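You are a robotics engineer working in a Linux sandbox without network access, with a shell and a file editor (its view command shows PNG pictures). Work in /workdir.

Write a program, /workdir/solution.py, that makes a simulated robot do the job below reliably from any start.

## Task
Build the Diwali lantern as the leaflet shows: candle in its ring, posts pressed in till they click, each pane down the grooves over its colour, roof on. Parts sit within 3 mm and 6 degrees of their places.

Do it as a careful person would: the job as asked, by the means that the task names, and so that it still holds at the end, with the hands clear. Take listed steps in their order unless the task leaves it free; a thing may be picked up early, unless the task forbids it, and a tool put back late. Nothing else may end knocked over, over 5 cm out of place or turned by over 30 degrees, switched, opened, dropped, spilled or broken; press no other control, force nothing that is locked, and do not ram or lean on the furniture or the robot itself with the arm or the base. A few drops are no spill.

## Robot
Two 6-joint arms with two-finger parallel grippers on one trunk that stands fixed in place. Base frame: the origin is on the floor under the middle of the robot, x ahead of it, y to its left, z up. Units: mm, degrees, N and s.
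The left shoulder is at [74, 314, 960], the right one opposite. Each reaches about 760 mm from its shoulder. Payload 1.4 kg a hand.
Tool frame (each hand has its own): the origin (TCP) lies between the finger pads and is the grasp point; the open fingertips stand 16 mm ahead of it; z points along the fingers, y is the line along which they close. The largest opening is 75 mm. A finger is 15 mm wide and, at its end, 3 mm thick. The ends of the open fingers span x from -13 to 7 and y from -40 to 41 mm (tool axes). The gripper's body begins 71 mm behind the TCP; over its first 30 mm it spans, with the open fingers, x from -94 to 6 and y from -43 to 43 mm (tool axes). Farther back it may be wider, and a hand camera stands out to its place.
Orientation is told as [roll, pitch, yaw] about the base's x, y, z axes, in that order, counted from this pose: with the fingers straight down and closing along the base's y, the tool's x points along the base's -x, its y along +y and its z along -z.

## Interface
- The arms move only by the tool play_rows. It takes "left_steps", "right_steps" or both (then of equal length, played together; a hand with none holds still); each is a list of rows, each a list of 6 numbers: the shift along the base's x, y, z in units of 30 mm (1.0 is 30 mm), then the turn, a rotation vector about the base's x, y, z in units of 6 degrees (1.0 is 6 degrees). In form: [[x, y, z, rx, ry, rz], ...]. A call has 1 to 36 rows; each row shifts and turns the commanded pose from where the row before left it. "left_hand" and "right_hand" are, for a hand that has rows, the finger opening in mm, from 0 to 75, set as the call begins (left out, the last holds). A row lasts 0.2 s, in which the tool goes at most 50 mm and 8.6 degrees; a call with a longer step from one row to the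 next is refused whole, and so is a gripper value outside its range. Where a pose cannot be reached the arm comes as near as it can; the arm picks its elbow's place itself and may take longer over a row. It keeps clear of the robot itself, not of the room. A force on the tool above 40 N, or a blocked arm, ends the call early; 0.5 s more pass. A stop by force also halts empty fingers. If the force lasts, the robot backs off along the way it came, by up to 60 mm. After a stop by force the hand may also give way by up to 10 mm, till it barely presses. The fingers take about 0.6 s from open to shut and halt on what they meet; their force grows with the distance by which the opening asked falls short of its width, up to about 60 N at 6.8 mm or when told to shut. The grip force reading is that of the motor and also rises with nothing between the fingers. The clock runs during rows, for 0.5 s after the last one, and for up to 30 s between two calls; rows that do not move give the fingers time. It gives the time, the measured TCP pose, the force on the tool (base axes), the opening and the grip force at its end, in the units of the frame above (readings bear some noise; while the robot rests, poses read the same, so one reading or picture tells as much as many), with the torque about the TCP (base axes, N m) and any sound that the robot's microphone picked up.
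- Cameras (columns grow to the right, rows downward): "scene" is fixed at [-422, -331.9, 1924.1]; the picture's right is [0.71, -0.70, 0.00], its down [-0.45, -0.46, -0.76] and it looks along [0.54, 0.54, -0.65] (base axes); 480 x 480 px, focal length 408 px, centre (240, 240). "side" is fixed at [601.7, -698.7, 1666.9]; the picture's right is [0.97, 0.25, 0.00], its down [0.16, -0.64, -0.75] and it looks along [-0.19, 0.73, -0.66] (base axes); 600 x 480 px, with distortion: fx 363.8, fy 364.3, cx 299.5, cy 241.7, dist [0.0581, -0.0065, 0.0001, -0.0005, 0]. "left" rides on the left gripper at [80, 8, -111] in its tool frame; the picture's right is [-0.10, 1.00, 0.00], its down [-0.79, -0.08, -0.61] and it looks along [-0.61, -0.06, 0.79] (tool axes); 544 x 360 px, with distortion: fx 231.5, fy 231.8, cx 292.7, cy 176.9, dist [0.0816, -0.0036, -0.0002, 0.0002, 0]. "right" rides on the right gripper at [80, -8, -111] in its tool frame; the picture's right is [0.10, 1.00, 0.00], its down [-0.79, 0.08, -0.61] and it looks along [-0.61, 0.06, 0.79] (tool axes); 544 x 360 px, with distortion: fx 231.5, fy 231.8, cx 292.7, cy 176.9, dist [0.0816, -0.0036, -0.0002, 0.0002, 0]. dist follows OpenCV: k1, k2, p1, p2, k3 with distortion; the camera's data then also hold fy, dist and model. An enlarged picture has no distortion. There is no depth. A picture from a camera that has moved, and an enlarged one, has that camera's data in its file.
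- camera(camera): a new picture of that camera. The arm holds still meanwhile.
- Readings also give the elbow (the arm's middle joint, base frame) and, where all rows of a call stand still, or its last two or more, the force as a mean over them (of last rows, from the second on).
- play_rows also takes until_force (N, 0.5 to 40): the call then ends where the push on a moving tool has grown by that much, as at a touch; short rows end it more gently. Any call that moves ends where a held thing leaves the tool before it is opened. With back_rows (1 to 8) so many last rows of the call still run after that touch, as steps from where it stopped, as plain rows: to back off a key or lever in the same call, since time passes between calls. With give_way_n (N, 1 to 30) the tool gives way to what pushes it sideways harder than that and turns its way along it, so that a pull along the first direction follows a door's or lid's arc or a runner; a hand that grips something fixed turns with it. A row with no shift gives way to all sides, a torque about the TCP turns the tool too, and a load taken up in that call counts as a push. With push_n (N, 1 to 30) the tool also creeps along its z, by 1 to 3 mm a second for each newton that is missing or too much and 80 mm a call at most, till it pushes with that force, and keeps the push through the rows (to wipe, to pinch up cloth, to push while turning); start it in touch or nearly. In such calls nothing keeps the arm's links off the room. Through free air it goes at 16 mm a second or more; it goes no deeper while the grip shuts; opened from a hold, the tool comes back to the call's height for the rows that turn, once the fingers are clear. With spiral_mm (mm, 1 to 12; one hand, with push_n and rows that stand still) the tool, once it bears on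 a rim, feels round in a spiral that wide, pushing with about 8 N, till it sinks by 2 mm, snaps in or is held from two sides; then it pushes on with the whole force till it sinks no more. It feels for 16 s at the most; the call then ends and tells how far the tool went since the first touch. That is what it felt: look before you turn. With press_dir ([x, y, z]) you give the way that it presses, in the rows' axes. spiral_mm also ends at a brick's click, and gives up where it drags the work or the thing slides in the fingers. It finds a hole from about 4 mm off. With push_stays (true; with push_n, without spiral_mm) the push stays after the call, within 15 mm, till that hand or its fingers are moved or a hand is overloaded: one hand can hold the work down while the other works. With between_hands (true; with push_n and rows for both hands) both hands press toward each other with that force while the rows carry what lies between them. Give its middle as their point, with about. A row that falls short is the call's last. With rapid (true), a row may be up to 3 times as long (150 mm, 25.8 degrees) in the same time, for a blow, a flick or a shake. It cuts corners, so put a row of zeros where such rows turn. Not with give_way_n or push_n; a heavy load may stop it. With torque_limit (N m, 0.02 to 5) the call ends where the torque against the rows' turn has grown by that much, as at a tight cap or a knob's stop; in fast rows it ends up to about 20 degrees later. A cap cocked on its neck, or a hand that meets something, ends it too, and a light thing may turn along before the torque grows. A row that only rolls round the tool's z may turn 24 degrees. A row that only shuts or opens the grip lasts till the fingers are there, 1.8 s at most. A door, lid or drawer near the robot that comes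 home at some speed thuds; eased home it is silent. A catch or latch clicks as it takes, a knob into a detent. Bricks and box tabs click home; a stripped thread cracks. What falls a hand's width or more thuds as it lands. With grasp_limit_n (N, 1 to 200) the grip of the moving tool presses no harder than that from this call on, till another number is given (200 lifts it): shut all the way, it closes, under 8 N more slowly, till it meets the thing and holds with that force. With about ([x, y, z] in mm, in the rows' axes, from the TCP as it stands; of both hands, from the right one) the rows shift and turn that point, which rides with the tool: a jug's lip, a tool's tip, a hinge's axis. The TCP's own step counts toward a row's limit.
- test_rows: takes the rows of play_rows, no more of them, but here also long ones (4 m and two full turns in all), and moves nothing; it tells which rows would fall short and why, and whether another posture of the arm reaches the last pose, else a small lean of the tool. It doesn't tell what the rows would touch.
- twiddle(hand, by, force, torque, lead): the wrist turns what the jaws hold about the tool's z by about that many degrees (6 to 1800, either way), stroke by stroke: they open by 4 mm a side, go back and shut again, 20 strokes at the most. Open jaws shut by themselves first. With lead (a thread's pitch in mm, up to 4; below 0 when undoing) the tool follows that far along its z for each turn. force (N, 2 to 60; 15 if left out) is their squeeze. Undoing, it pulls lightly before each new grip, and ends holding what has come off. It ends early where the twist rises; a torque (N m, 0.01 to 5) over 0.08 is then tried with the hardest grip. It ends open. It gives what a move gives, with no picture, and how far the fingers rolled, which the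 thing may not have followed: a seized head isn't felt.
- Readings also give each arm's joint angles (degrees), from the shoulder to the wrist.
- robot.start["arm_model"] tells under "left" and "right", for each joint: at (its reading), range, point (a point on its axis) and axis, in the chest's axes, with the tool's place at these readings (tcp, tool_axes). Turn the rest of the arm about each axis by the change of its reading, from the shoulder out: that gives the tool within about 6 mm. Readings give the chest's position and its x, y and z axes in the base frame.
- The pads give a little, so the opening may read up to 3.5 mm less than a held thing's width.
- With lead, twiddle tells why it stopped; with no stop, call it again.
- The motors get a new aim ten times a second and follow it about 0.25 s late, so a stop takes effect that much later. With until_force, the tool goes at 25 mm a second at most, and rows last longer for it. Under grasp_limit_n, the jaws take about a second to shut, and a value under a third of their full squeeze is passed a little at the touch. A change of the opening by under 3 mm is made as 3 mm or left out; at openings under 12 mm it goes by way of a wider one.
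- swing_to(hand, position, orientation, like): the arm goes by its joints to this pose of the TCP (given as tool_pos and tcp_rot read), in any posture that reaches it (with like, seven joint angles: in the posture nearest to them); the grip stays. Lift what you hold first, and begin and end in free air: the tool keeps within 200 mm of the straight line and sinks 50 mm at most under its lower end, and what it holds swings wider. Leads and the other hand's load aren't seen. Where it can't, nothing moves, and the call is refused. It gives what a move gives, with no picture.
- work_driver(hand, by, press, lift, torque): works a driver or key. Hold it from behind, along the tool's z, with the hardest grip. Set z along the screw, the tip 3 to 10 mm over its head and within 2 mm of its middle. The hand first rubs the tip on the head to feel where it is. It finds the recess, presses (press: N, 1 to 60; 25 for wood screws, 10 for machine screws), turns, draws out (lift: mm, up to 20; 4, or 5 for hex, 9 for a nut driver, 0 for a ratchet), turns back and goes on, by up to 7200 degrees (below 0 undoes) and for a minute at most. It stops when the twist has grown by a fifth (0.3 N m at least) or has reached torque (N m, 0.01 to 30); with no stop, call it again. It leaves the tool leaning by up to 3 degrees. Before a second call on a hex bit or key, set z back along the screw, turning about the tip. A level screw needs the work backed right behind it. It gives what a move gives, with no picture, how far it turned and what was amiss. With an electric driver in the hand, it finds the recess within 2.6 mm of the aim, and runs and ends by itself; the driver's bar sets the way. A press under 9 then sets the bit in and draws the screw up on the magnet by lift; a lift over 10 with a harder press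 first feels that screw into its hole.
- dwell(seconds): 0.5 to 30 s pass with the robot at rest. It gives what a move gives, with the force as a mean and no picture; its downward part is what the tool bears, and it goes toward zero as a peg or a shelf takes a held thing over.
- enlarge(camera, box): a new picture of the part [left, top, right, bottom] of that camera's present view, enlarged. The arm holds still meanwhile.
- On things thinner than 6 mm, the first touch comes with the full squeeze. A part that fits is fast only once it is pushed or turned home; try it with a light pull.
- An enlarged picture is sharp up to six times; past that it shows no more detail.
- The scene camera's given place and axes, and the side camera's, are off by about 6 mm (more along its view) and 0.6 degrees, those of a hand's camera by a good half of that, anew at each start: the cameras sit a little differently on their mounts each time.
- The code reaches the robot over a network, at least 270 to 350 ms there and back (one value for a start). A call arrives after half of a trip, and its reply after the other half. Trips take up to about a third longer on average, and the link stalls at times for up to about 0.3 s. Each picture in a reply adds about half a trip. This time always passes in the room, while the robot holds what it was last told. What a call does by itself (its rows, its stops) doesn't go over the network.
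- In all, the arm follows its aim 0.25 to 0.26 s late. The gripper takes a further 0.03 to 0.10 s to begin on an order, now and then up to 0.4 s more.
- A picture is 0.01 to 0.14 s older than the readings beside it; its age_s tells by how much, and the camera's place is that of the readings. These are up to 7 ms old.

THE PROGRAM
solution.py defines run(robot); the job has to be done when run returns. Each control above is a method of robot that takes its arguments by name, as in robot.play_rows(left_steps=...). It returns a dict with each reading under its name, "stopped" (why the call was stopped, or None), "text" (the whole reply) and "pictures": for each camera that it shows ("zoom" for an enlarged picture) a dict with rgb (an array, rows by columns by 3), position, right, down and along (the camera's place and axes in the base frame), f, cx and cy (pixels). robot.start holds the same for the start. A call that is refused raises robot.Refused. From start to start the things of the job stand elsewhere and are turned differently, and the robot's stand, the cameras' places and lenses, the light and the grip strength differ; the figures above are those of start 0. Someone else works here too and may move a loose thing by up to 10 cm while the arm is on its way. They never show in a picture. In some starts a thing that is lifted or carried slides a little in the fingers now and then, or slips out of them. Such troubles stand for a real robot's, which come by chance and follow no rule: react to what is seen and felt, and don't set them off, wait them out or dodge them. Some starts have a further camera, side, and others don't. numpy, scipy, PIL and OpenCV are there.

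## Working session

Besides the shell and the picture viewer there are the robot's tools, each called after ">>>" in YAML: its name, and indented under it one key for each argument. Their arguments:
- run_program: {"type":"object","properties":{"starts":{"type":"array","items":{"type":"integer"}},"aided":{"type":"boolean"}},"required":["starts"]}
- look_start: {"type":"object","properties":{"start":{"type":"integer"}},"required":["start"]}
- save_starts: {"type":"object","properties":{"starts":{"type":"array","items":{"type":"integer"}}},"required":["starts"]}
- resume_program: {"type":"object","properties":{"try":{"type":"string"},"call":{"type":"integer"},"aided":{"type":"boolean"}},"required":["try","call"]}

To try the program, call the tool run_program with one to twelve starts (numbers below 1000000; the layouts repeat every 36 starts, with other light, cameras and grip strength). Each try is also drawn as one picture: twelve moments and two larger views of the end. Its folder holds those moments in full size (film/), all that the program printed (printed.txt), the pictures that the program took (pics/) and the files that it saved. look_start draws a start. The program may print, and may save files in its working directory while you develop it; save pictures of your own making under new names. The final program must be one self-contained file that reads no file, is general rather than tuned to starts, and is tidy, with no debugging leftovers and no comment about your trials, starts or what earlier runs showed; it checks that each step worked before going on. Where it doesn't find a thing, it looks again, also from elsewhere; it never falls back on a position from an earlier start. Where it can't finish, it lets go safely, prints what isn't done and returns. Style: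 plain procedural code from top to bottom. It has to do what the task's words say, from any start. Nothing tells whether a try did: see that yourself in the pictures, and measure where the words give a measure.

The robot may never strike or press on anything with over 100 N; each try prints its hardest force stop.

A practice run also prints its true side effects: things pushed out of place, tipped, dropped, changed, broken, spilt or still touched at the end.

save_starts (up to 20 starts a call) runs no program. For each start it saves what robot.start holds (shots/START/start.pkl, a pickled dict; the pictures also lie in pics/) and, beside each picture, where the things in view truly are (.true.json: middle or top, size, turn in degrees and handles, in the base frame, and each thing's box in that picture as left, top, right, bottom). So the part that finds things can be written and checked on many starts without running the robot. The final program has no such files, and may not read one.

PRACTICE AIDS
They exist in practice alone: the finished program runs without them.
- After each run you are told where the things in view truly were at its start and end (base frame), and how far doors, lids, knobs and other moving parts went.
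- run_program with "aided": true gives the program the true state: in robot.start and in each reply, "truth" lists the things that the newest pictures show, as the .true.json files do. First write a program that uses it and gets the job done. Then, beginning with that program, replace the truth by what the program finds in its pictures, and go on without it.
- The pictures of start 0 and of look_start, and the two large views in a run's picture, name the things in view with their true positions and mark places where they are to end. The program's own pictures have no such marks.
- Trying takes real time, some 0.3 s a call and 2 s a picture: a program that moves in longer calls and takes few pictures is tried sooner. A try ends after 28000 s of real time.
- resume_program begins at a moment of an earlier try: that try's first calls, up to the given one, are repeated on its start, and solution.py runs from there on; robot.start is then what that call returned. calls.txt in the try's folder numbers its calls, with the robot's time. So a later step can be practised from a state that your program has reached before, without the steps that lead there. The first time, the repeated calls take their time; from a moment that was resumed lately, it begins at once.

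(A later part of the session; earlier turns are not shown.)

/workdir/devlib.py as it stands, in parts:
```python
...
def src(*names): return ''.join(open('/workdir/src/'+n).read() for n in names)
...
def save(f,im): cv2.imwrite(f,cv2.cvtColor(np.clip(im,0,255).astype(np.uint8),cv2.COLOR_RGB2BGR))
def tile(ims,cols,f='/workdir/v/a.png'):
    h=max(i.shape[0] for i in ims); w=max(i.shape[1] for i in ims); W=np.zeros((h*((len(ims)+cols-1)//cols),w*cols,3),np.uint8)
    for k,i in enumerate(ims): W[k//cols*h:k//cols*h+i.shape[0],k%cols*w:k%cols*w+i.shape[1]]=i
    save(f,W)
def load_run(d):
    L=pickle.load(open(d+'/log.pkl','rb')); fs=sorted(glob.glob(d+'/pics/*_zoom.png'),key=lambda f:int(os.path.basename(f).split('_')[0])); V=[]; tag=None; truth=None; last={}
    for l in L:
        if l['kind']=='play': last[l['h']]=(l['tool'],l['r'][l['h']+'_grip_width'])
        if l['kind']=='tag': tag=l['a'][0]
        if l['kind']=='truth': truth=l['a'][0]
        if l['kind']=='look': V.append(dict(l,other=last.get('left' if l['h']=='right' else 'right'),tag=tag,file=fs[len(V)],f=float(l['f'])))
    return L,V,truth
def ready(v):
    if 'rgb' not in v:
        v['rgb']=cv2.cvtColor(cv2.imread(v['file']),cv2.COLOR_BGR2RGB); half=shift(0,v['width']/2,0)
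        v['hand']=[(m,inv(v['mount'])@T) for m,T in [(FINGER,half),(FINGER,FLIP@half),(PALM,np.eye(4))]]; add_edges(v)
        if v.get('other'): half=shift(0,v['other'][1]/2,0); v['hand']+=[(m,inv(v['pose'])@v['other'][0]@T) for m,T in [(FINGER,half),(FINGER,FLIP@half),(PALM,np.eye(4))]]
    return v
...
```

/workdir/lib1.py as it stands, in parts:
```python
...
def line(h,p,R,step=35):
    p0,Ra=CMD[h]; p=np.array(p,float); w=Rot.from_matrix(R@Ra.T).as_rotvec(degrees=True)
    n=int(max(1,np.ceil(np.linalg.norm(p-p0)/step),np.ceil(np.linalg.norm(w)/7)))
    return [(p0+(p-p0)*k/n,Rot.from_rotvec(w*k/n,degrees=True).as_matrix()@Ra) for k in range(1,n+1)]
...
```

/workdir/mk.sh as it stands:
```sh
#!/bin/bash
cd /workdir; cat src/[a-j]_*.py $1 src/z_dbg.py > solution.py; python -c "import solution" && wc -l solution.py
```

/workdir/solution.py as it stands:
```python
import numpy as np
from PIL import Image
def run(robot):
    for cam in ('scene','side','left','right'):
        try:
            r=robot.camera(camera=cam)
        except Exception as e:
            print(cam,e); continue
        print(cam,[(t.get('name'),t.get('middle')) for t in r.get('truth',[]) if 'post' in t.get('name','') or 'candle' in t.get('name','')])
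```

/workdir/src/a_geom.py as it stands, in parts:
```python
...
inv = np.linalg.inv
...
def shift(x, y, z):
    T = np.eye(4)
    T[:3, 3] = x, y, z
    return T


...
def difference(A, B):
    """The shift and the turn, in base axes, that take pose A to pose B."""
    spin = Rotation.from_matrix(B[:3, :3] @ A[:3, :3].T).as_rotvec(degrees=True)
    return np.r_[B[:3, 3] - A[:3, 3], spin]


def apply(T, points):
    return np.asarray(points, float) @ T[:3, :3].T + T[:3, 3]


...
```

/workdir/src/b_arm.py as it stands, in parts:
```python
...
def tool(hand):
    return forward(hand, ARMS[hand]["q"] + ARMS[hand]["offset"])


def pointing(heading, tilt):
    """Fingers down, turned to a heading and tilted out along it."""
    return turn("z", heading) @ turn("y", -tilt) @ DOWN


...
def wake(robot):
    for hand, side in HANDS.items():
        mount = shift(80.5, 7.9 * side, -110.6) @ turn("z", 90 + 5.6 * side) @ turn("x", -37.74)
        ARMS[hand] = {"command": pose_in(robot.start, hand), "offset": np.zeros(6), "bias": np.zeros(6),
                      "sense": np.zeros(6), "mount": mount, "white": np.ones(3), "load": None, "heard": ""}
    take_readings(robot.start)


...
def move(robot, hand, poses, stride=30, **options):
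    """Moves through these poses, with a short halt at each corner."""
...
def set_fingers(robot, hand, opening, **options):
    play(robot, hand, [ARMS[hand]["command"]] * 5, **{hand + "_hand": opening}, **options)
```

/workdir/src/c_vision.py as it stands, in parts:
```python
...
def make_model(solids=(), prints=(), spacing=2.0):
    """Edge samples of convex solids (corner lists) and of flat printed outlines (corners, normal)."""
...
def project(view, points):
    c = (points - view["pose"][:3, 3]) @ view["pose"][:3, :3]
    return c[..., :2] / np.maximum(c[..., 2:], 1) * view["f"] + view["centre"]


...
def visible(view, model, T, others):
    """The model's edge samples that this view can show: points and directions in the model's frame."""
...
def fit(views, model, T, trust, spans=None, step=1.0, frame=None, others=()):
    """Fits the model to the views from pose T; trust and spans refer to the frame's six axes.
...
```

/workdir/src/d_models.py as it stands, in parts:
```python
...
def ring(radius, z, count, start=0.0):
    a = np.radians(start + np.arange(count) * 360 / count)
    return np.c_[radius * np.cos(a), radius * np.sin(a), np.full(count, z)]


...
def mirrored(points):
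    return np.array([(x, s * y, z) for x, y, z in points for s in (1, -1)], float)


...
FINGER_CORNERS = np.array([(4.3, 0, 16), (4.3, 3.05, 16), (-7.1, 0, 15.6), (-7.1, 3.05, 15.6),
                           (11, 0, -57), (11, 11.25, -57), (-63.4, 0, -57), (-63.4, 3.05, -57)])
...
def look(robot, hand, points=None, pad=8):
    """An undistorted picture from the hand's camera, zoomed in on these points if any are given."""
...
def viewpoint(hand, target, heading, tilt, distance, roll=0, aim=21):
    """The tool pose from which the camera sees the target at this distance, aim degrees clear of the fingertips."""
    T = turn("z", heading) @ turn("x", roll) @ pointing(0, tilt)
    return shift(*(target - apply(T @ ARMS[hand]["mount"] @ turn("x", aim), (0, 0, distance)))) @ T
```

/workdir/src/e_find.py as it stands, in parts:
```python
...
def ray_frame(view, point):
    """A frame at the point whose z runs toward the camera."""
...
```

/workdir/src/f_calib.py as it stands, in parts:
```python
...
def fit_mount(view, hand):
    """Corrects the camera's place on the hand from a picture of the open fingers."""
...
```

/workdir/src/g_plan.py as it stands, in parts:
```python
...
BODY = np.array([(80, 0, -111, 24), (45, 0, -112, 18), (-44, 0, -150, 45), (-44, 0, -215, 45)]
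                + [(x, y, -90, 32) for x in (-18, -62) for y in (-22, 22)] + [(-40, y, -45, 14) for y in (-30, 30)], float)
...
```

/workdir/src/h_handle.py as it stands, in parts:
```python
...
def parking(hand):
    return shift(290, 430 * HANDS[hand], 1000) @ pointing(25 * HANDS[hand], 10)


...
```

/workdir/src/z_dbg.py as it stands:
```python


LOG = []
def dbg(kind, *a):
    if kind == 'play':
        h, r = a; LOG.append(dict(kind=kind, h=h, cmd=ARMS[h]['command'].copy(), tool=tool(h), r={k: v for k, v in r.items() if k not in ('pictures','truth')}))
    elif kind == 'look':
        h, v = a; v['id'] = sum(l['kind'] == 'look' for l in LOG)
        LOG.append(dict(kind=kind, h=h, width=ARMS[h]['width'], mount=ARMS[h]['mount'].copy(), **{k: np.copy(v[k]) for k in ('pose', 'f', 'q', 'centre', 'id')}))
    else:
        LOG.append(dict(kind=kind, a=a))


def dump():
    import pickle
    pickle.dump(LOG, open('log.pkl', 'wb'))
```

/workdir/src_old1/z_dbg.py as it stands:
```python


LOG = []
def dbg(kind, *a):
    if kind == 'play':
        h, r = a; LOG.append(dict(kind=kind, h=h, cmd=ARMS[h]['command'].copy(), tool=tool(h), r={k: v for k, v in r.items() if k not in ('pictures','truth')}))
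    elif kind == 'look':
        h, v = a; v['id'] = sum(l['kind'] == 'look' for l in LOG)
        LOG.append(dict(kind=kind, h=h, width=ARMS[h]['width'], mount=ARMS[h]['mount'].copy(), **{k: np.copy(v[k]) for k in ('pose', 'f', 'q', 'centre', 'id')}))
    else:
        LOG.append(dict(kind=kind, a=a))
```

>>> resume_program:
  try: "023_start2"
  call: 75
  aided: true

```text
start 2: the program ran to its end; ended at 137 s after 4 calls; force stops 0; side effects: kandil post is still touched; picture: runs/024_start2/film.png
truly, at the start (base frame, mm): lantern base middle [445.0, 0.0, 764.0], turned -85.0 degrees; battery candle middle [357.0, 238.0, 784.0], turned 45.0 degrees; pink lantern pane middle [296.0, -236.0, 807.0], turned -90.0 degrees; yellow lantern pane middle [396.0, -236.0, 807.0], turned -90.0 degrees; green lantern pane middle [446.0, -236.0, 807.0], turned -90.0 degrees; pink lantern pane middle [496.0, -236.0, 807.0], turned -90.0 degrees; yellow lantern pane middle [546.0, -236.0, 807.0], turned -90.0 degrees; green lantern pane middle [346.0, -236.0, 807.0], turned -90.0 degrees; lantern roof middle [458.0, -404.0, 790.0], turned 45.0 degrees; lantern post middle [351.0, 99.0, 818.0], turned -90.0 degrees; lantern post middle [421.0, 99.0, 818.0], turned -90.0 degrees; lantern post middle [491.0, 99.0, 818.0], turned -90.0 degrees; lantern post middle [351.0, 159.0, 818.0], turned -90.0 degrees; lantern post middle [421.0, 159.0, 818.0], turned -90.0 degrees; lantern post middle [491.0, 159.0, 818.0], turned -90.0 degrees; teacloth middle [445.0, 433.0, 768.0], its own corners [[412.0, 418.0, 745.0], [481.0, 362.0, 746.0], [525.0, 502.0, 746.0], [355.0, 485.0, 746.0]], 29% lying open
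truly, at the end (base frame, mm): lantern base middle [349.0, -27.0, 764.0], turned -75.0 degrees; battery candle middle [357.0, 238.0, 784.0], turned 45.0 degrees; pink lantern pane middle [296.0, -236.0, 807.0], turned -90.0 degrees; yellow lantern pane middle [396.0, -236.0, 807.0], turned -90.0 degrees; green lantern pane middle [446.0, -236.0, 807.0], turned -90.0 degrees; pink lantern pane middle [496.0, -236.0, 807.0], turned -90.0 degrees; yellow lantern pane middle [546.0, -236.0, 807.0], turned -90.0 degrees; green lantern pane middle [346.0, -236.0, 807.0], turned -90.0 degrees; lantern roof middle [458.0, -404.0, 790.0], turned 45.0 degrees; lantern post middle [351.0, 99.0, 818.0], turned -90.0 degrees; lantern post middle [421.0, 99.0, 818.0], turned -90.0 degrees; lantern post middle [491.0, 99.0, 818.0], turned -90.0 degrees; lantern post middle [351.0, 159.0, 818.0], turned -90.0 degrees; lantern post middle [428.0, 157.0, 819.0], turned -91.0 degrees; lantern post middle [491.0, 159.0, 818.0], turned -90.0 degrees; teacloth middle [445.0, 433.0, 768.0], its own corners [[412.0, 418.0, 745.0], [481.0, 362.0, 746.0], [525.0, 502.0, 746.0], [355.0, 485.0, 746.0]], 29% lying open
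scene [('battery candle', None), ('lantern post', None), ('lantern post', None), ('lantern post', None), ('lantern post', None), ('lantern post', None), ('lantern post', None)]
side [('battery candle', None), ('lantern post', None), ('lantern post', None), ('lantern post', None), ('lantern post', None), ('lantern post', None), ('lantern post', None)]
left [('battery candle', None), ('lantern post', None), ('lantern post', None), ('lantern post', None), ('lantern post', None), ('lantern post', None), ('lantern post', None)]
right [('battery candle', None), ('lantern post', None), ('lantern post', None), ('lantern post', None), ('lantern post', None), ('lantern post', None), ('lantern post', None)]
```

```bash
cd /workdir && ls runs/024_start2/pics | tail -12; python - <<'E'
import cv2,glob,numpy as np
fs=sorted(glob.glob('runs/024_start2/pics/*.png'))[-4:]
print(fs)
ims=[cv2.imread(f) for f in fs]
ims=[cv2.resize(im,(800,int(800*im.shape[0]/im.shape[1])),interpolation=cv2.INTER_CUBIC) for im in ims]
H=800
ims=[np.pad(im,((0,H-im.shape[0]),(0,0),(0,0))) for im in ims]
cv2.imwrite('v/a.png',np.vstack([np.hstack(ims[:2]),np.hstack(ims[2:])[:540]]))
E
```

```text
097_scene.json
097_scene.png
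098_side.json
098_side.png
099_left.json
099_left.png
100_right.json
100_right.png
['runs/024_start2/pics/097_scene.png', 'runs/024_start2/pics/098_side.png', 'runs/024_start2/pics/099_left.png', 'runs/024_start2/pics/100_right.png']
```

View /workdir/v/a.png

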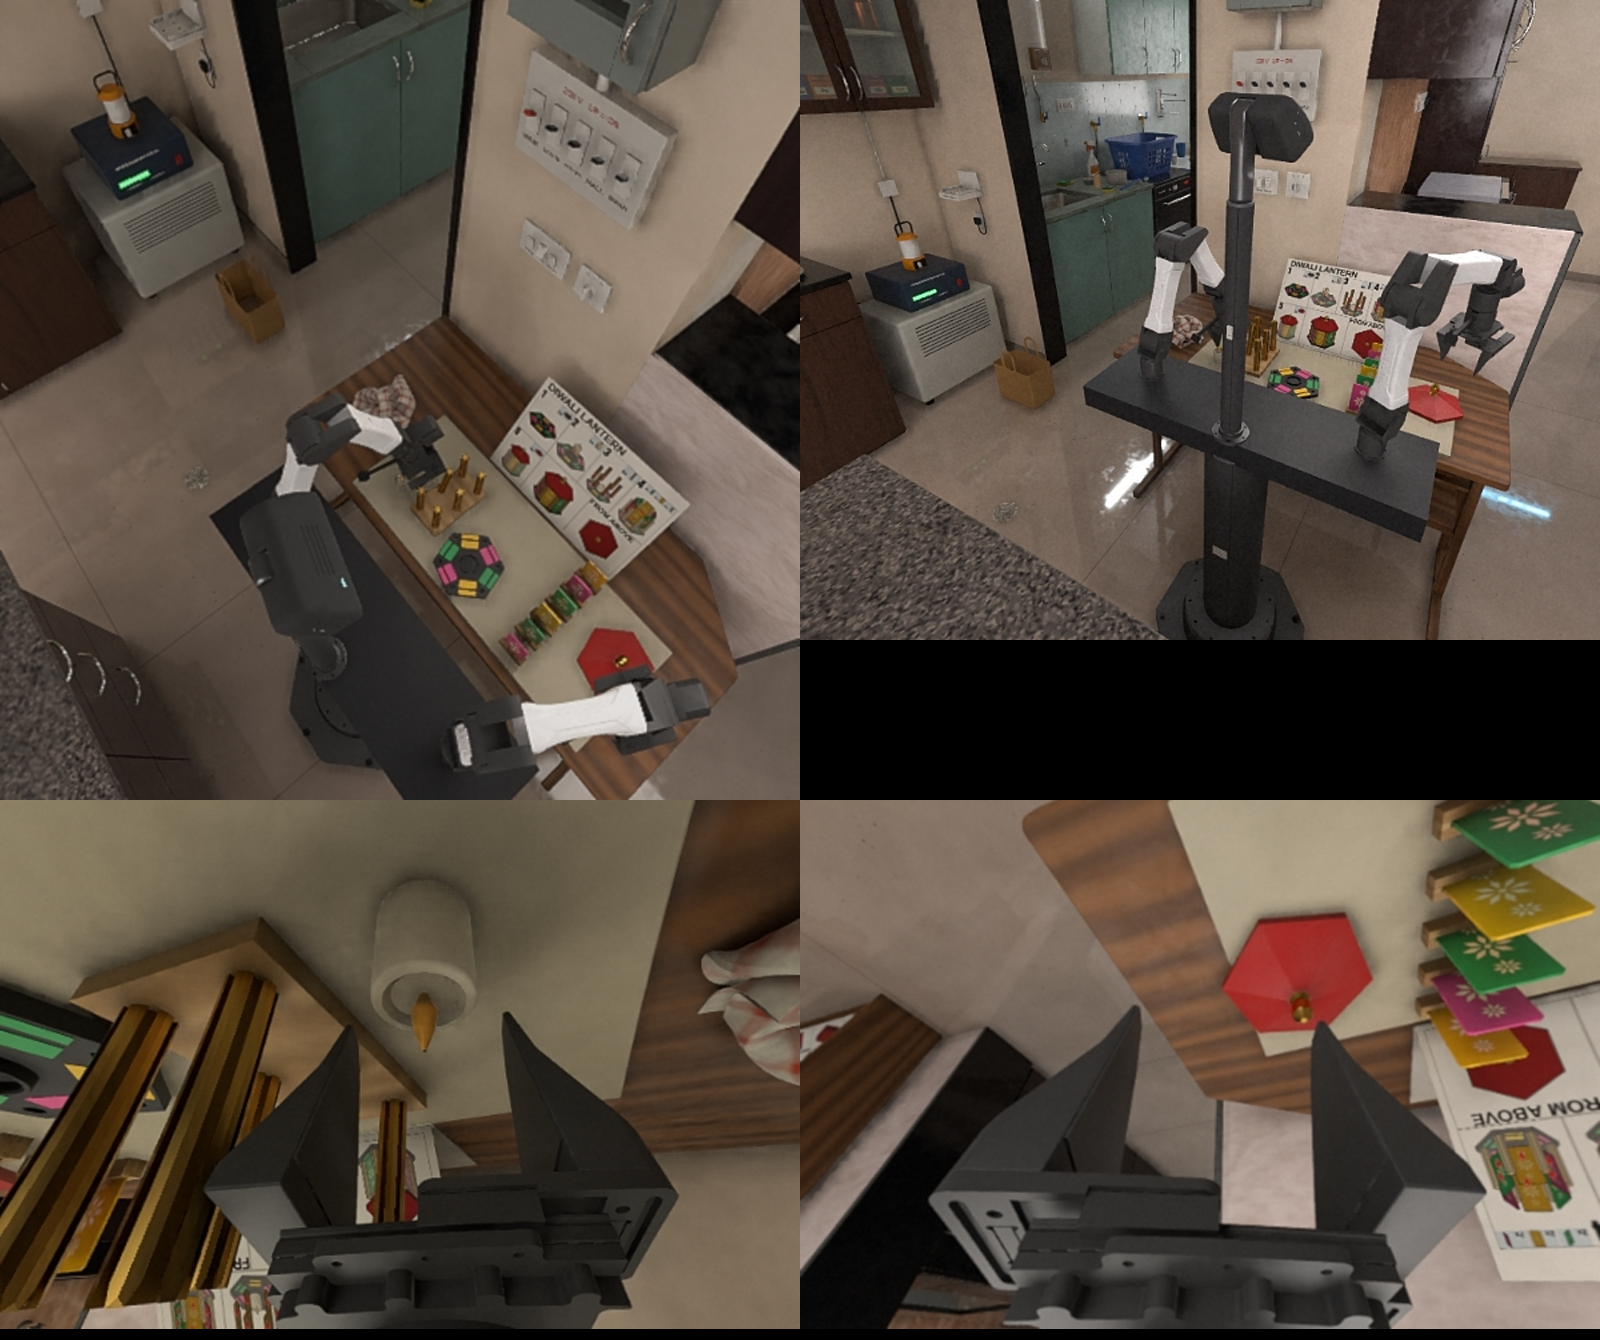

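```bash
cd /workdir && cat devlib.py && cat > probe_hand.py <<'E'


def run(robot):
    wake(robot)
    for hand in HANDS:
        travel0(robot, hand, parking(hand))
    for hand in HANDS:
        fit_mount(look(robot, hand, apply(tool(hand), [(0, 50, 20), (0, -50, 20), (0, 0, -15)])), hand)
    for w in (75, 55, 35, 15):
        set_fingers(robot, 'left', w)
        look(robot, 'left')
    set_fingers(robot, 'left', 75)
    c = np.array([380, 90, 1010.])
    for heading, tilt in ((-90, 0), (-45, 0), (0, 0), (45, 0), (-90, 30), (-90, 60), (0, 45)):
        T = shift(*c) @ pointing(heading, tilt) @ shift(30, 0, 60)
        move(robot, 'left', [T])
        V = viewpoint('right', c, 70, 50, 300, aim=12)
        move(robot, 'right', [V])
        look(robot, 'right', c + np.vstack([ring(110, z, 8) for z in (-70, 70)]))
    dump()

def travel0(robot, hand, T):
    move(robot, hand, [T])
E
./mk.sh probe_hand.py
```

```text
import sys,json,pickle,glob,os
def src(*names): return ''.join(open('/workdir/src/'+n).read() for n in names)
def view_from(f):
    f=f.replace('.png',''); j=json.load(open(f+'.json')); rgb=cv2.cvtColor(cv2.imread(f+'.png'),cv2.COLOR_BGR2RGB)
    if 'dist' in j:
        K=np.array([[j['f'],0,j['cx']],[0,j['fy'],j['cy']],[0,0,1]]); K2=K.copy(); K2[1,1]=K[0,0]; rgb=cv2.undistort(rgb,K,np.array(j['dist']),None,K2)
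    T=np.eye(4); u,_,v=np.linalg.svd(np.array([j['right'],j['down'],j['along']]).T); T[:3,:3]=u@v; T[:3,3]=j['position']
    V=dict(rgb=rgb,pose=T,f=j['f'],centre=np.array([j['cx'],j['cy']]),hand=[]); add_edges(V); return V
def draw(view,items,s=2,others=()):
    im=cv2.resize(view['rgb'],None,fx=s,fy=s,interpolation=cv2.INTER_CUBIC)
    for m,T,*col in items:
        p,d=visible(view,m,T,others)
        if not len(p): continue
        uv,n=outline(view,T,p,d); g,c=nearest_edges(view,uv,n,1.5)
        for q,nn,gg,cc in zip(uv,n,g,c):
            t=np.array([nn[1],-nn[0]])*1.5/s; a,b=[tuple((((q+k*t)+.5)*s*16-8).astype(int).tolist()) for k in(-1,1)]
            cv2.line(im,a,b,col[0] if col else ((0,255,255) if abs(gg)<1 and cc>.2 else (0,0,255)),1,cv2.LINE_AA,4)
    return im
def save(f,im): cv2.imwrite(f,cv2.cvtColor(np.clip(im,0,255).astype(np.uint8),cv2.COLOR_RGB2BGR))
def tile(ims,cols,f='/workdir/v/a.png'):
    h=max(i.shape[0] for i in ims); w=max(i.shape[1] for i in ims); W=np.zeros((h*((len(ims)+cols-1)//cols),w*cols,3),np.uint8)
    for k,i in enumerate(ims): W[k//cols*h:k//cols*h+i.shape[0],k%cols*w:k%cols*w+i.shape[1]]=i
    save(f,W)
def load_run(d):
    L=pickle.load(open(d+'/log.pkl','rb')); fs=sorted(glob.glob(d+'/pics/*_zoom.png'),key=lambda f:int(os.path.basename(f).split('_')[0])); V=[]; tag=None; truth=None; last={}
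    for l in L:
        if l['kind']=='play': last[l['h']]=(l['tool'],l['r'][l['h']+'_grip_width'])
        if l['kind']=='tag': tag=l['a'][0]
        if l['kind']=='truth': truth=l['a'][0]
        if l['kind']=='look': V.append(dict(l,other=last.get('left' if l['h']=='right' else 'right'),tag=tag,file=fs[len(V)],f=float(l['f'])))
    return L,V,truth
def ready(v):
    if 'rgb' not in v:
        v['rgb']=cv2.cvtColor(cv2.imread(v['file']),cv2.COLOR_BGR2RGB); half=shift(0,v['width']/2,0)
        v['hand']=[(m,inv(v['mount'])@T) for m,T in [(FINGER,half),(FINGER,FLIP@half),(PALM,np.eye(4))]]; add_edges(v)
        if v.get('other'): half=shift(0,v['other'][1]/2,0); v['hand']+=[(m,inv(v['pose'])@v['other'][0]@T) for m,T in [(FINGER,half),(FINGER,FLIP@half),(PALM,np.eye(4))]]
    return v
def pairs(kind,runs,every=1):
    out=[]
    for r in runs:
      for d in sorted(glob.glob('runs/'+r+'*')):
        L,V,truth=load_run(d); M=[l['a'] for l in L if l['kind']=='measure']
        todo=[(a,b) for a,b in zip(M[::2],M[1::2]) if a[0]==kind and min(a[5],b[5])>.5 and b[4]>.4][::every]
        for a,b in todo:
            out.append(dict(run=d,ids=(a[1],b[1]),views=[dict(ready(dict(V[m[1]])),pose=inv(m[3])@V[m[1]]['pose']) for m in (a,b)],T=inv(a[3])@a[2],T0=inv(a[3])@a[2]))
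            for v in out[-1]['views']: del v['field']
    return out
def things(t,n): return sorted([x for x in t if n in x['name']],key=lambda t:t['centre'])
def paramfit(fn,p,items,rounds=4,prior=2.0,trust=(15,15,15,4,4,4),radius=0.7):
    """items: dicts with views (list), T"""
    from scipy.spatial import cKDTree
    p=dict(p); names=list(p)
    for r in range(rounds):
        M=fn(**p); D=[]
        for n in names:
            S=fn(**dict(p,**{n:p[n]+1e-3}))['samples']; key=lambda s:np.c_[s[:,:3],abs(s[:,3:6])]
            dd,i=cKDTree(key(S)).query(key(M['samples'])); D.append(np.where(dd[:,None]<.06,(S[i,:3]-M['samples'][:,:3])/1e-3,0))
        tree=cKDTree(M['samples'][:,:6]); H=np.eye(len(names))/prior**2; g=np.zeros(len(names)); sh=[]
        for it in items:
            tr=np.array(it.get('trust',trust),float)
            it['T'],s,_=fit(it['views'],M,it['T'],tr,others=it.get('others',())); T=it['T']; sh.append(s); it['share']=s; A=0;b=0
            for v in it['views']:
                pts,dirs=visible(v,M,T,it.get('others',()))
                if len(pts)<5: continue
                idx=tree.query(np.c_[pts,dirs])[1]; uv,n=outline(v,T,pts,dirs); px=v['f']/norm(apply(T,pts.mean(0))-v['pose'][:3,3])
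                gap,c=nearest_edges(v,uv,n,max(radius*px,1.5)); sc=max(.5*radius*px,.6); w=.25*c/(1+(gap/sc)**2)**2/sc**2
                J=[((project(v,apply(T@N,pts))-uv)*n).sum(1)/.01 for N in pose_of(.01*np.eye(6))]+[((project(v,apply(T,pts+.01*d[idx]))-uv)*n).sum(1)/.01 for d in D]
                J=np.array(J).T; A=A+J.T@(J*w[:,None]); b=b+J.T@(w*gap)
            if np.ndim(A)==0: continue
            K=A[6:,:6]@inv(A[:6,:6]+np.diag(1/tr**2)); H+=A[6:,6:]-K@A[:6,6:]; g+=b[6:]-K@b[:6]
        dx=np.linalg.solve(H,g)*1.3
        for n,d in zip(names,dx): p[n]+=d
        print(' '.join('%s=%.2f'%(n,p[n]) for n in names),'share %.2f'%np.mean(sh))
    print('sd',np.sqrt(np.diag(inv(H))).round(2)); return p
1510 solution.py
```

>>> resume_program:
  try: "023_start2"
  call: 2

```text
start 2: the program ran to its end; ended at 57 s after 34 calls; force stops 0; side effects: none; picture: runs/025_start2/film.png
truly, at the start (base frame, mm): lantern base middle [445.0, 0.0, 764.0], turned -85.0 degrees; battery candle middle [357.0, 238.0, 784.0], turned 45.0 degrees; pink lantern pane middle [296.0, -236.0, 807.0], turned -90.0 degrees; yellow lantern pane middle [396.0, -236.0, 807.0], turned -90.0 degrees; green lantern pane middle [446.0, -236.0, 807.0], turned -90.0 degrees; pink lantern pane middle [496.0, -236.0, 807.0], turned -90.0 degrees; yellow lantern pane middle [546.0, -236.0, 807.0], turned -90.0 degrees; green lantern pane middle [346.0, -236.0, 807.0], turned -90.0 degrees; lantern roof middle [458.0, -404.0, 790.0], turned 45.0 degrees; lantern post middle [351.0, 99.0, 818.0], turned -90.0 degrees; lantern post middle [421.0, 99.0, 818.0], turned -90.0 degrees; lantern post middle [491.0, 99.0, 818.0], turned -90.0 degrees; lantern post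 middle [351.0, 159.0, 818.0], turned -90.0 degrees; lantern post middle [421.0, 159.0, 818.0], turned -90.0 degrees; lantern post middle [491.0, 159.0, 818.0], turned -90.0 degrees; teacloth middle [445.0, 433.0, 768.0], its own corners [[412.0, 418.0, 745.0], [481.0, 362.0, 746.0], [525.0, 502.0, 746.0], [355.0, 485.0, 746.0]], 29% lying open
truly, at the end (base frame, mm): lantern base middle [445.0, 0.0, 764.0], turned -85.0 degrees; battery candle middle [357.0, 238.0, 784.0], turned 45.0 degrees; pink lantern pane middle [296.0, -236.0, 807.0], turned -90.0 degrees; yellow lantern pane middle [396.0, -236.0, 807.0], turned -90.0 degrees; green lantern pane middle [446.0, -236.0, 807.0], turned -90.0 degrees; pink lantern pane middle [496.0, -236.0, 807.0], turned -90.0 degrees; yellow lantern pane middle [546.0, -236.0, 807.0], turned -90.0 degrees; green lantern pane middle [346.0, -236.0, 807.0], turned -90.0 degrees; lantern roof middle [458.0, -404.0, 790.0], turned 45.0 degrees; lantern post middle [351.0, 99.0, 818.0], turned -90.0 degrees; lantern post middle [421.0, 99.0, 818.0], turned -90.0 degrees; lantern post middle [491.0, 99.0, 818.0], turned -90.0 degrees; lantern post middle [351.0, 159.0, 818.0], turned -90.0 degrees; lantern post middle [421.0, 159.0, 818.0], turned -90.0 degrees; lantern post middle [491.0, 159.0, 818.0], turned -90.0 degrees; cream parts board middle [421.0, -71.0, 759.0], turned -90.0 degrees
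```

```bash
cd /workdir && cat > t60.py <<'E'
exec(open('devlib.py').read()); exec(src('a_geom.py','b_arm.py','c_vision.py','d_models.py','e_find.py','g_plan.py','z_dbg.py'))
L,V,truth=load_run('runs/025_start2')
ims=[]
for v in V[2:]:
    ready(v); im=cv2.resize(v['rgb'],None,fx=1,fy=1); ims.append(np.clip((im/255.)**.6*255,0,255).astype(np.uint8))
tile(ims,3)
E
python t60.py
```

```text
(no output)
```

View /workdir/v/a.png

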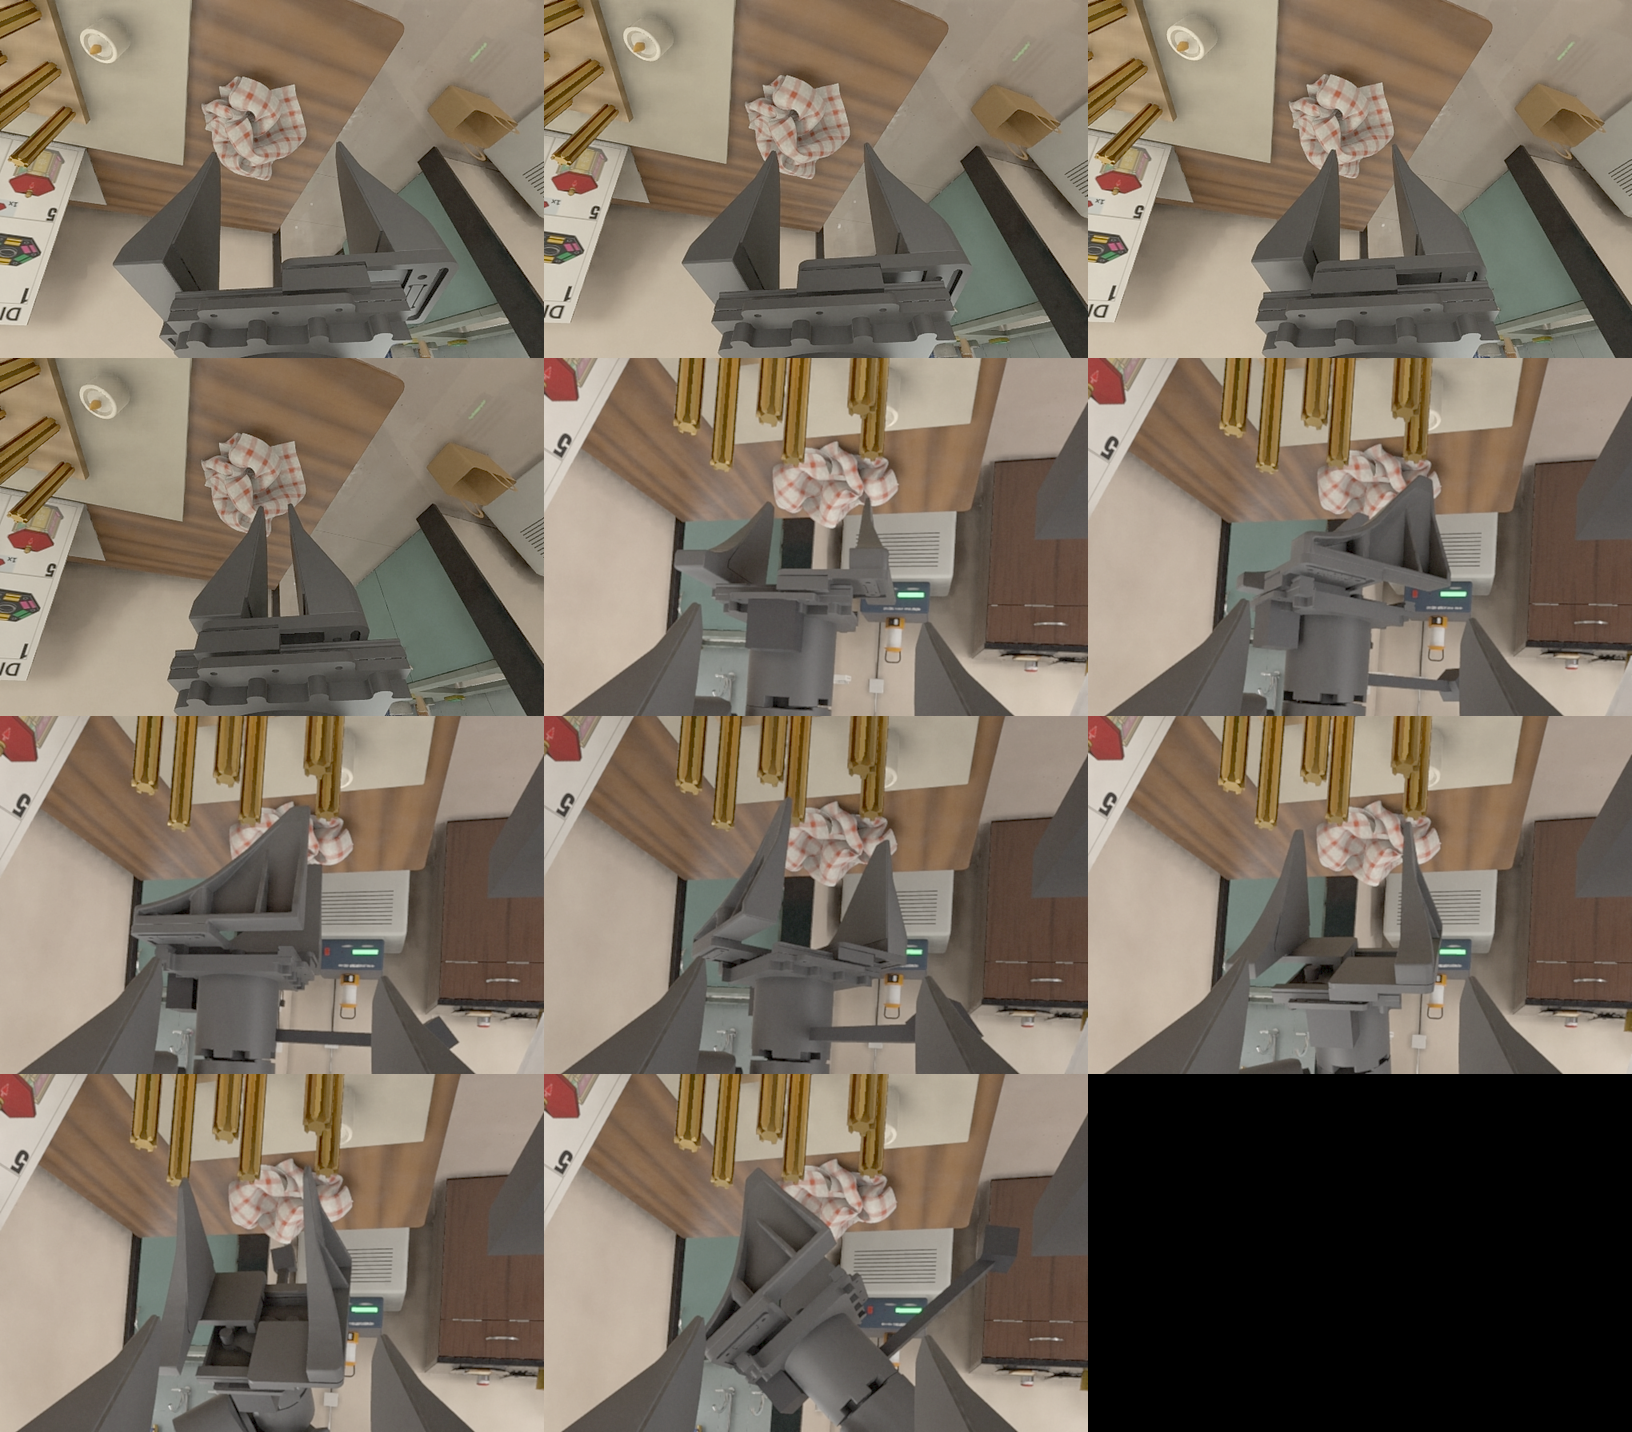

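```bash
cd /workdir && cat > t61.py <<'E'
exec(open('devlib.py').read()); exec(src('a_geom.py','b_arm.py','c_vision.py','d_models.py','e_find.py','g_plan.py','z_dbg.py'))
L,V,truth=load_run('runs/025_start2')
ims=[]
np.set_printoptions(precision=1,suppress=True)
C=np.array([(4.3, 0, 16), (4.3, 3.05, 16), (-7.1, 0, 15.6), (-7.1, 3.05, 15.6),(11, 0, -57), (11, 11.25, -57), (-95, 0, -57), (-95, 11.25, -57),(11, 0, -68), (11, 11.25, -68), (-95, 0, -68), (-95, 11.25, -68)])
def lines(im,v,T,pts,col,s):
    uv=(project(v,apply(T,pts))+.5)*s
    for a,b in zip(uv[:-1],uv[1:]): cv2.line(im,tuple(a.astype(int).tolist()),tuple(b.astype(int).tolist()),col,1,cv2.LINE_AA)
for v in [V[k] for k in (8,10,11,12)]:
    ready(v); T=v['other'][0]; 
    P=FINGER_CORNERS+(0,37.5,0); M=make_model([P,P*(1,-1,1)])
    vv=dict(v,hand=v['hand'][:3])
    T2,sh,_=fit([vv],M,T,[15,15,8,2,2,2],[30,30,0,0,0,4],2.,ray_frame(v,T[:3,3])); print(sh,difference(T,T2)); T=T2
    s=2; im=cv2.resize(np.clip((v['rgb']/255.)**.6*255,0,255).astype(np.uint8),None,fx=s,fy=s,interpolation=cv2.INTER_CUBIC)
    F=C+(0,37.5,0); M=make_model([F,F*(1,-1,1)])
    p,d=visible(vv,M,T,())
    for q in (project(v,apply(T,p))+.5)*s: cv2.circle(im,tuple(q.astype(int).tolist()),1,(0,255,255),-1)
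    Bx=make_model([mirrored([(x,43,z) for x in(-94,6) for z in(-71,-101)])]); p,d=visible(vv,Bx,T,())
    for q in (project(v,apply(T,p))+.5)*s: cv2.circle(im,tuple(q.astype(int).tolist()),1,(255,0,0),-1)
    for b in BODY:
        c=apply(T,b[:3]); r=b[3]*v['f']/apply(inv(v['pose']),c)[2]*s; cv2.circle(im,tuple(((project(v,c)+.5)*s).astype(int).tolist()),int(r),(0,255,0),1)
    ims.append(im[100:,100:1000])
tile(ims,2)
E
python t61.py
```

```text
0.3181818181818182 [10.2  6.2  7.2  1.8  0.9 -0.4]
0.27702702702702703 [ 8.3  0.5  6.9 -0.2 -1.7  0.5]
0.27439024390243905 [ 6.6  2.2  9.   0.4  0.8 -1.5]
0.4186046511627907 [ 2.2 -0.4 11.2  0.6  0.8  0.4]
```

View /workdir/v/a.png

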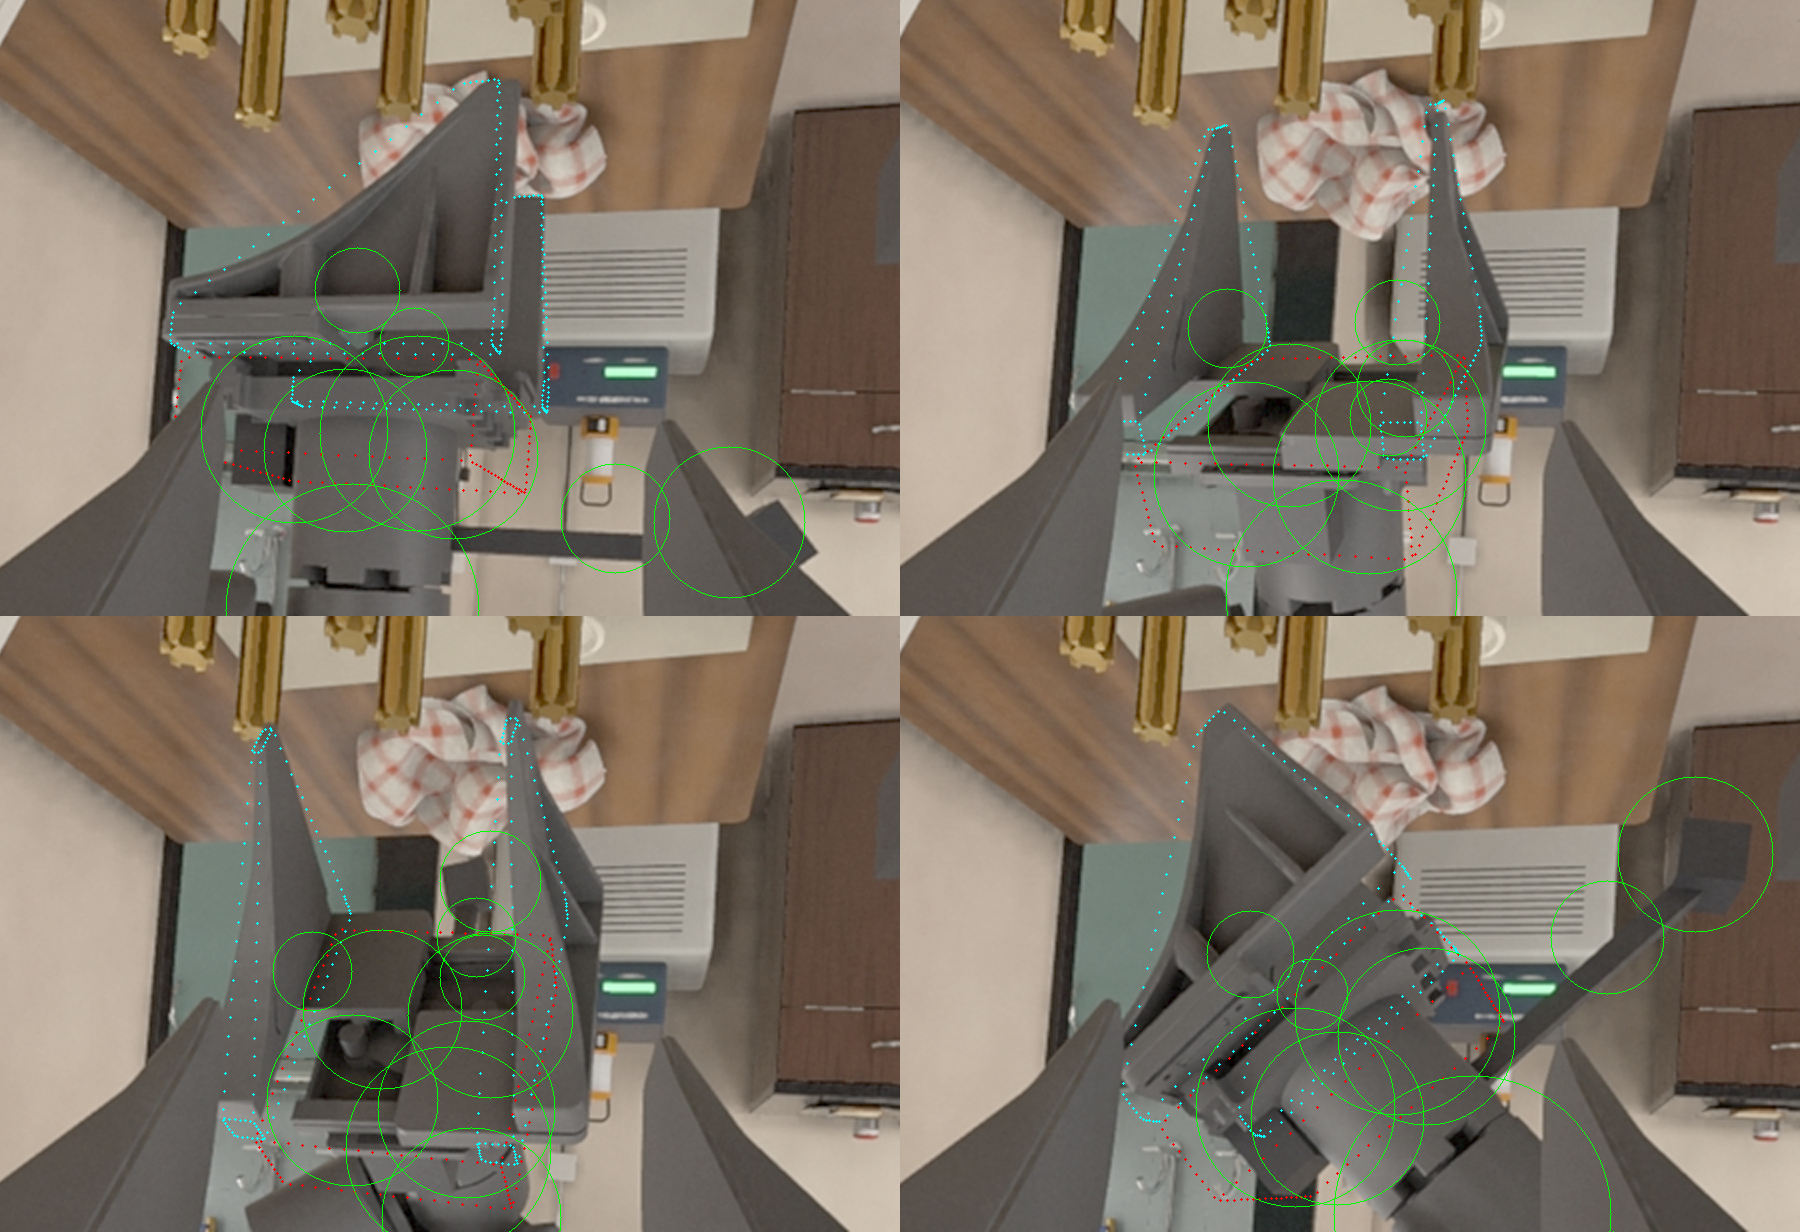

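```bash
cd /workdir && cat > t62.py <<'E'
exec(open('devlib.py').read()); exec(src('a_geom.py','b_arm.py','c_vision.py','d_models.py','e_find.py','g_plan.py','z_dbg.py'))
L,V,truth=load_run('runs/025_start2')
np.set_printoptions(precision=1,suppress=True)
v=ready(V[2]); print(v['f'],v['centre'],v['width'])
def bp(v,uv,x):
    M=v['mount']; d=M[:3,:3]@np.r_[(np.array(uv)-v['centre'])/v['f'],1]; return M[:3,3]+d*(x-M[0,3])/d[0]
for uv in [(114,265),(172,190),(219,152),(167,252),(457,262),(440,220),(338,143),(160,335),(425,320),(175,292),(400,292),(283,260)]:
    print(uv,[bp(v,uv,x) for x in (4,8,11)])
s=3; im=cv2.resize(np.clip((v['rgb']/255.)**.6*255,0,255).astype(np.uint8),None,fx=s,fy=s,interpolation=cv2.INTER_CUBIC)
save('v/a.png',im[380:,250:1450])
E
python t62.py
```

```text
241.0 [278.  176.1] 75.1
(114, 265) [array([  4. , -61.9, -61.6]), array([  8. , -58.2, -64.4]), array([ 11. , -55.4, -66.4])]
(172, 190) [array([  4. , -54.3, -18.4]), array([  8. , -51. , -23.4]), array([ 11. , -48.5, -27.1])]
(219, 152) [array([  4. , -35.9,  16.2]), array([  8. , -33.6,   9.5]), array([ 11. , -31.8,   4.4])]
(167, 252) [array([  4. , -42.4, -57.1]), array([  8. , -39.8, -60.1]), array([ 11. , -37.8, -62.3])]
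(457, 262) [array([  4. ,  61.7, -68.2]), array([  8. ,  59. , -70.6]), array([ 11. ,  56.9, -72.4])]
(440, 220) [array([  4. ,  65.6, -50. ]), array([  8. ,  62.7, -53.3]), array([ 11. ,  60.5, -55.8])]
(338, 143) [array([ 4. , 38.6, 14.8]), array([ 8. , 37.1,  8.1]), array([11. , 36. ,  3.1])]
(160, 335) [array([  4. , -33.6, -86.4]), array([  8. , -31.3, -87.9]), array([ 11. , -29.7, -89. ])]
(425, 320) [array([  4. ,  43.3, -85.3]), array([  8. ,  41.5, -86.8]), array([ 11. ,  40.2, -88. ])]
(175, 292) [array([  4. , -33.5, -73.6]), array([  8. , -31.2, -75.7]), array([ 11. , -29.6, -77.2])]
(400, 292) [array([  4. ,  39.6, -77.2]), array([  8. ,  38. , -79.1]), array([ 11. ,  36.9, -80.6])]
(283, 260) [array([  4. ,   3.5, -63.7]), array([  8. ,   3.8, -66.3]), array([ 11. ,   4. , -68.3])]
```

View /workdir/v/a.png

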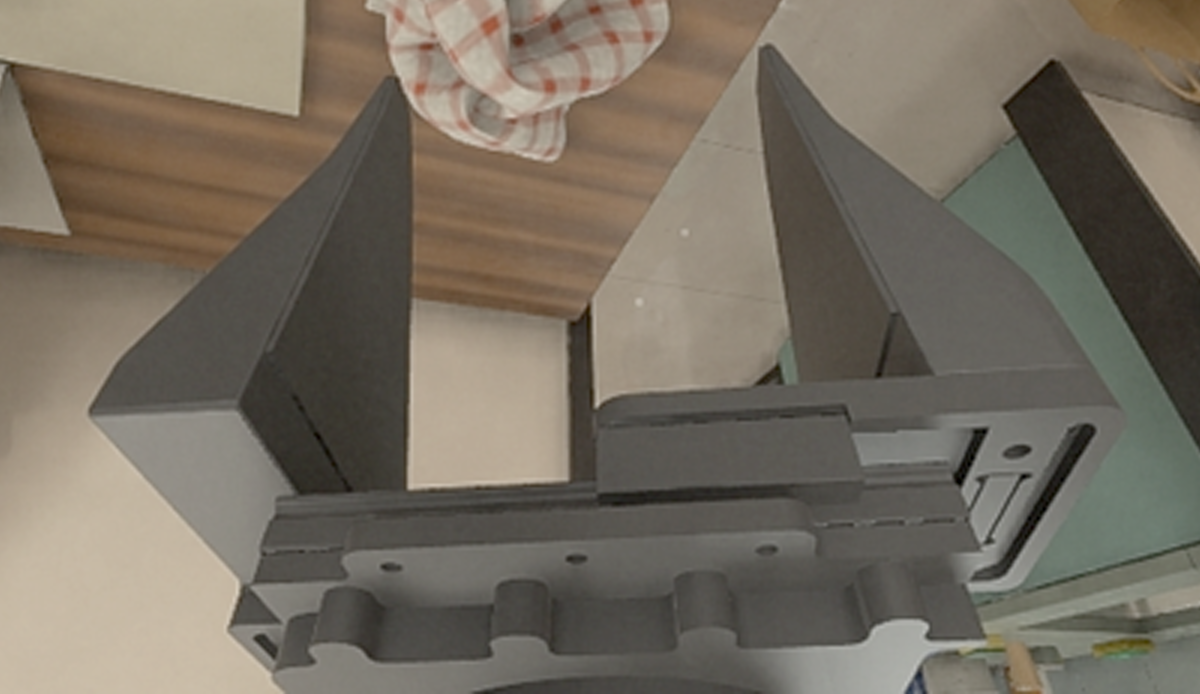

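```bash
cd /workdir && python t40.py 023_start1 3 0 1 2 3 4 5 6 7 8 9 10 11; python show.py 023_start1 play,look 0 40
```

```text
1 play left t2 [ 290.2  432.4 1002. ] F [1.6 1.6 0.1] w 75.0 None []
2 play right t4 [ 288.5 -430.7  999.7] F [ 0.3 -0.8  0.1] w 75.0 None []
3 play left t6 [ 330.   196.8 1003.2] F [ 0.1  0.3 -1.6] w 75.0 None []
4 look left 0
5 look left 1
6 play left t11 [392.5  93.9 954.2] F [-1.7  2.3 -1.2] w 75.0 None []
7 look left 2
8 play left t13 [370.  176.1 952.7] F [ 2.6 -0.5  0.7] w 75.0 None []
9 look left 3
10 play left t17 [416.2 172.1 972.5] F [-1.1  0.5 -1.5] w 75.0 None []
11 look left 4
12 play left t20 [385.7 220.7 953.7] F [ 2.5 -1.4  0.3] w 75.0 None []
13 look left 5
14 play left t22 [452.4 274.6 952.6] F [-3.8  0.1 -1.3] w 75.0 None []
15 look left 6
16 play left t26 [ 290.4  430.7 1000.8] F [ 1.  -0.1  0.6] w 75.0 None []
17 play right t29 [ 327.2 -197.1 1003.4] F [-1.2 -0.7 -1.6] w 75.0 None []
18 look right 7
19 look right 8
20 play right t31 [ 288.5 -131.9 1002.7] F [-1.8 -2.5 -1.1] w 75.0 None []
21 look right 9
22 play right t35 [ 372.4 -201.4 1002.4] F [-2.3  0.1 -2. ] w 75.0 None []
23 look right 10
24 play right t38 [ 301.7 -259.6 1006.7] F [2.8 1.6 1. ] w 75.0 None []
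25 look right 11
26 play right t42 [ 397.9 -100.3 1002.7] F [-2.6 -1.2 -2.4] w 75.0 None []
27 look right 12
28 play right t47 [ 288.4 -428.8  998.5] F [0.1 0.9 0.6] w 75.0 None []
29 play left t48 [ 289.7  430.  1000.2] F [1.3 1.1 0.3] w 75.0 None []
30 play right t49 [ 288.  -428.9  998.3] F [-0.4  1.8 -0.3] w 75.0 None []
31 play left t51 [ 327.6  201.3 1001.7] F [-1.9  1.7 -0.7] w 75.0 None []
32 look left 13
33 look left 14
34 play left t56 [392.5  94.  954.4] F [-4.3  3.2 -2. ] w 75.0 None []
35 look left 15
36 play left t58 [369.9 176.8 953.2] F [ 2.7 -1.7  0.3] w 75.0 None []
37 look left 16
38 play left t62 [416.3 175.  972.2] F [-1.6  0.8 -1.4] w 75.0 None []
39 look left 17
40 play left t64 [385.1 220.6 954.5] F [ 1.5 -1.5  1.4] w 75.0 None []
```

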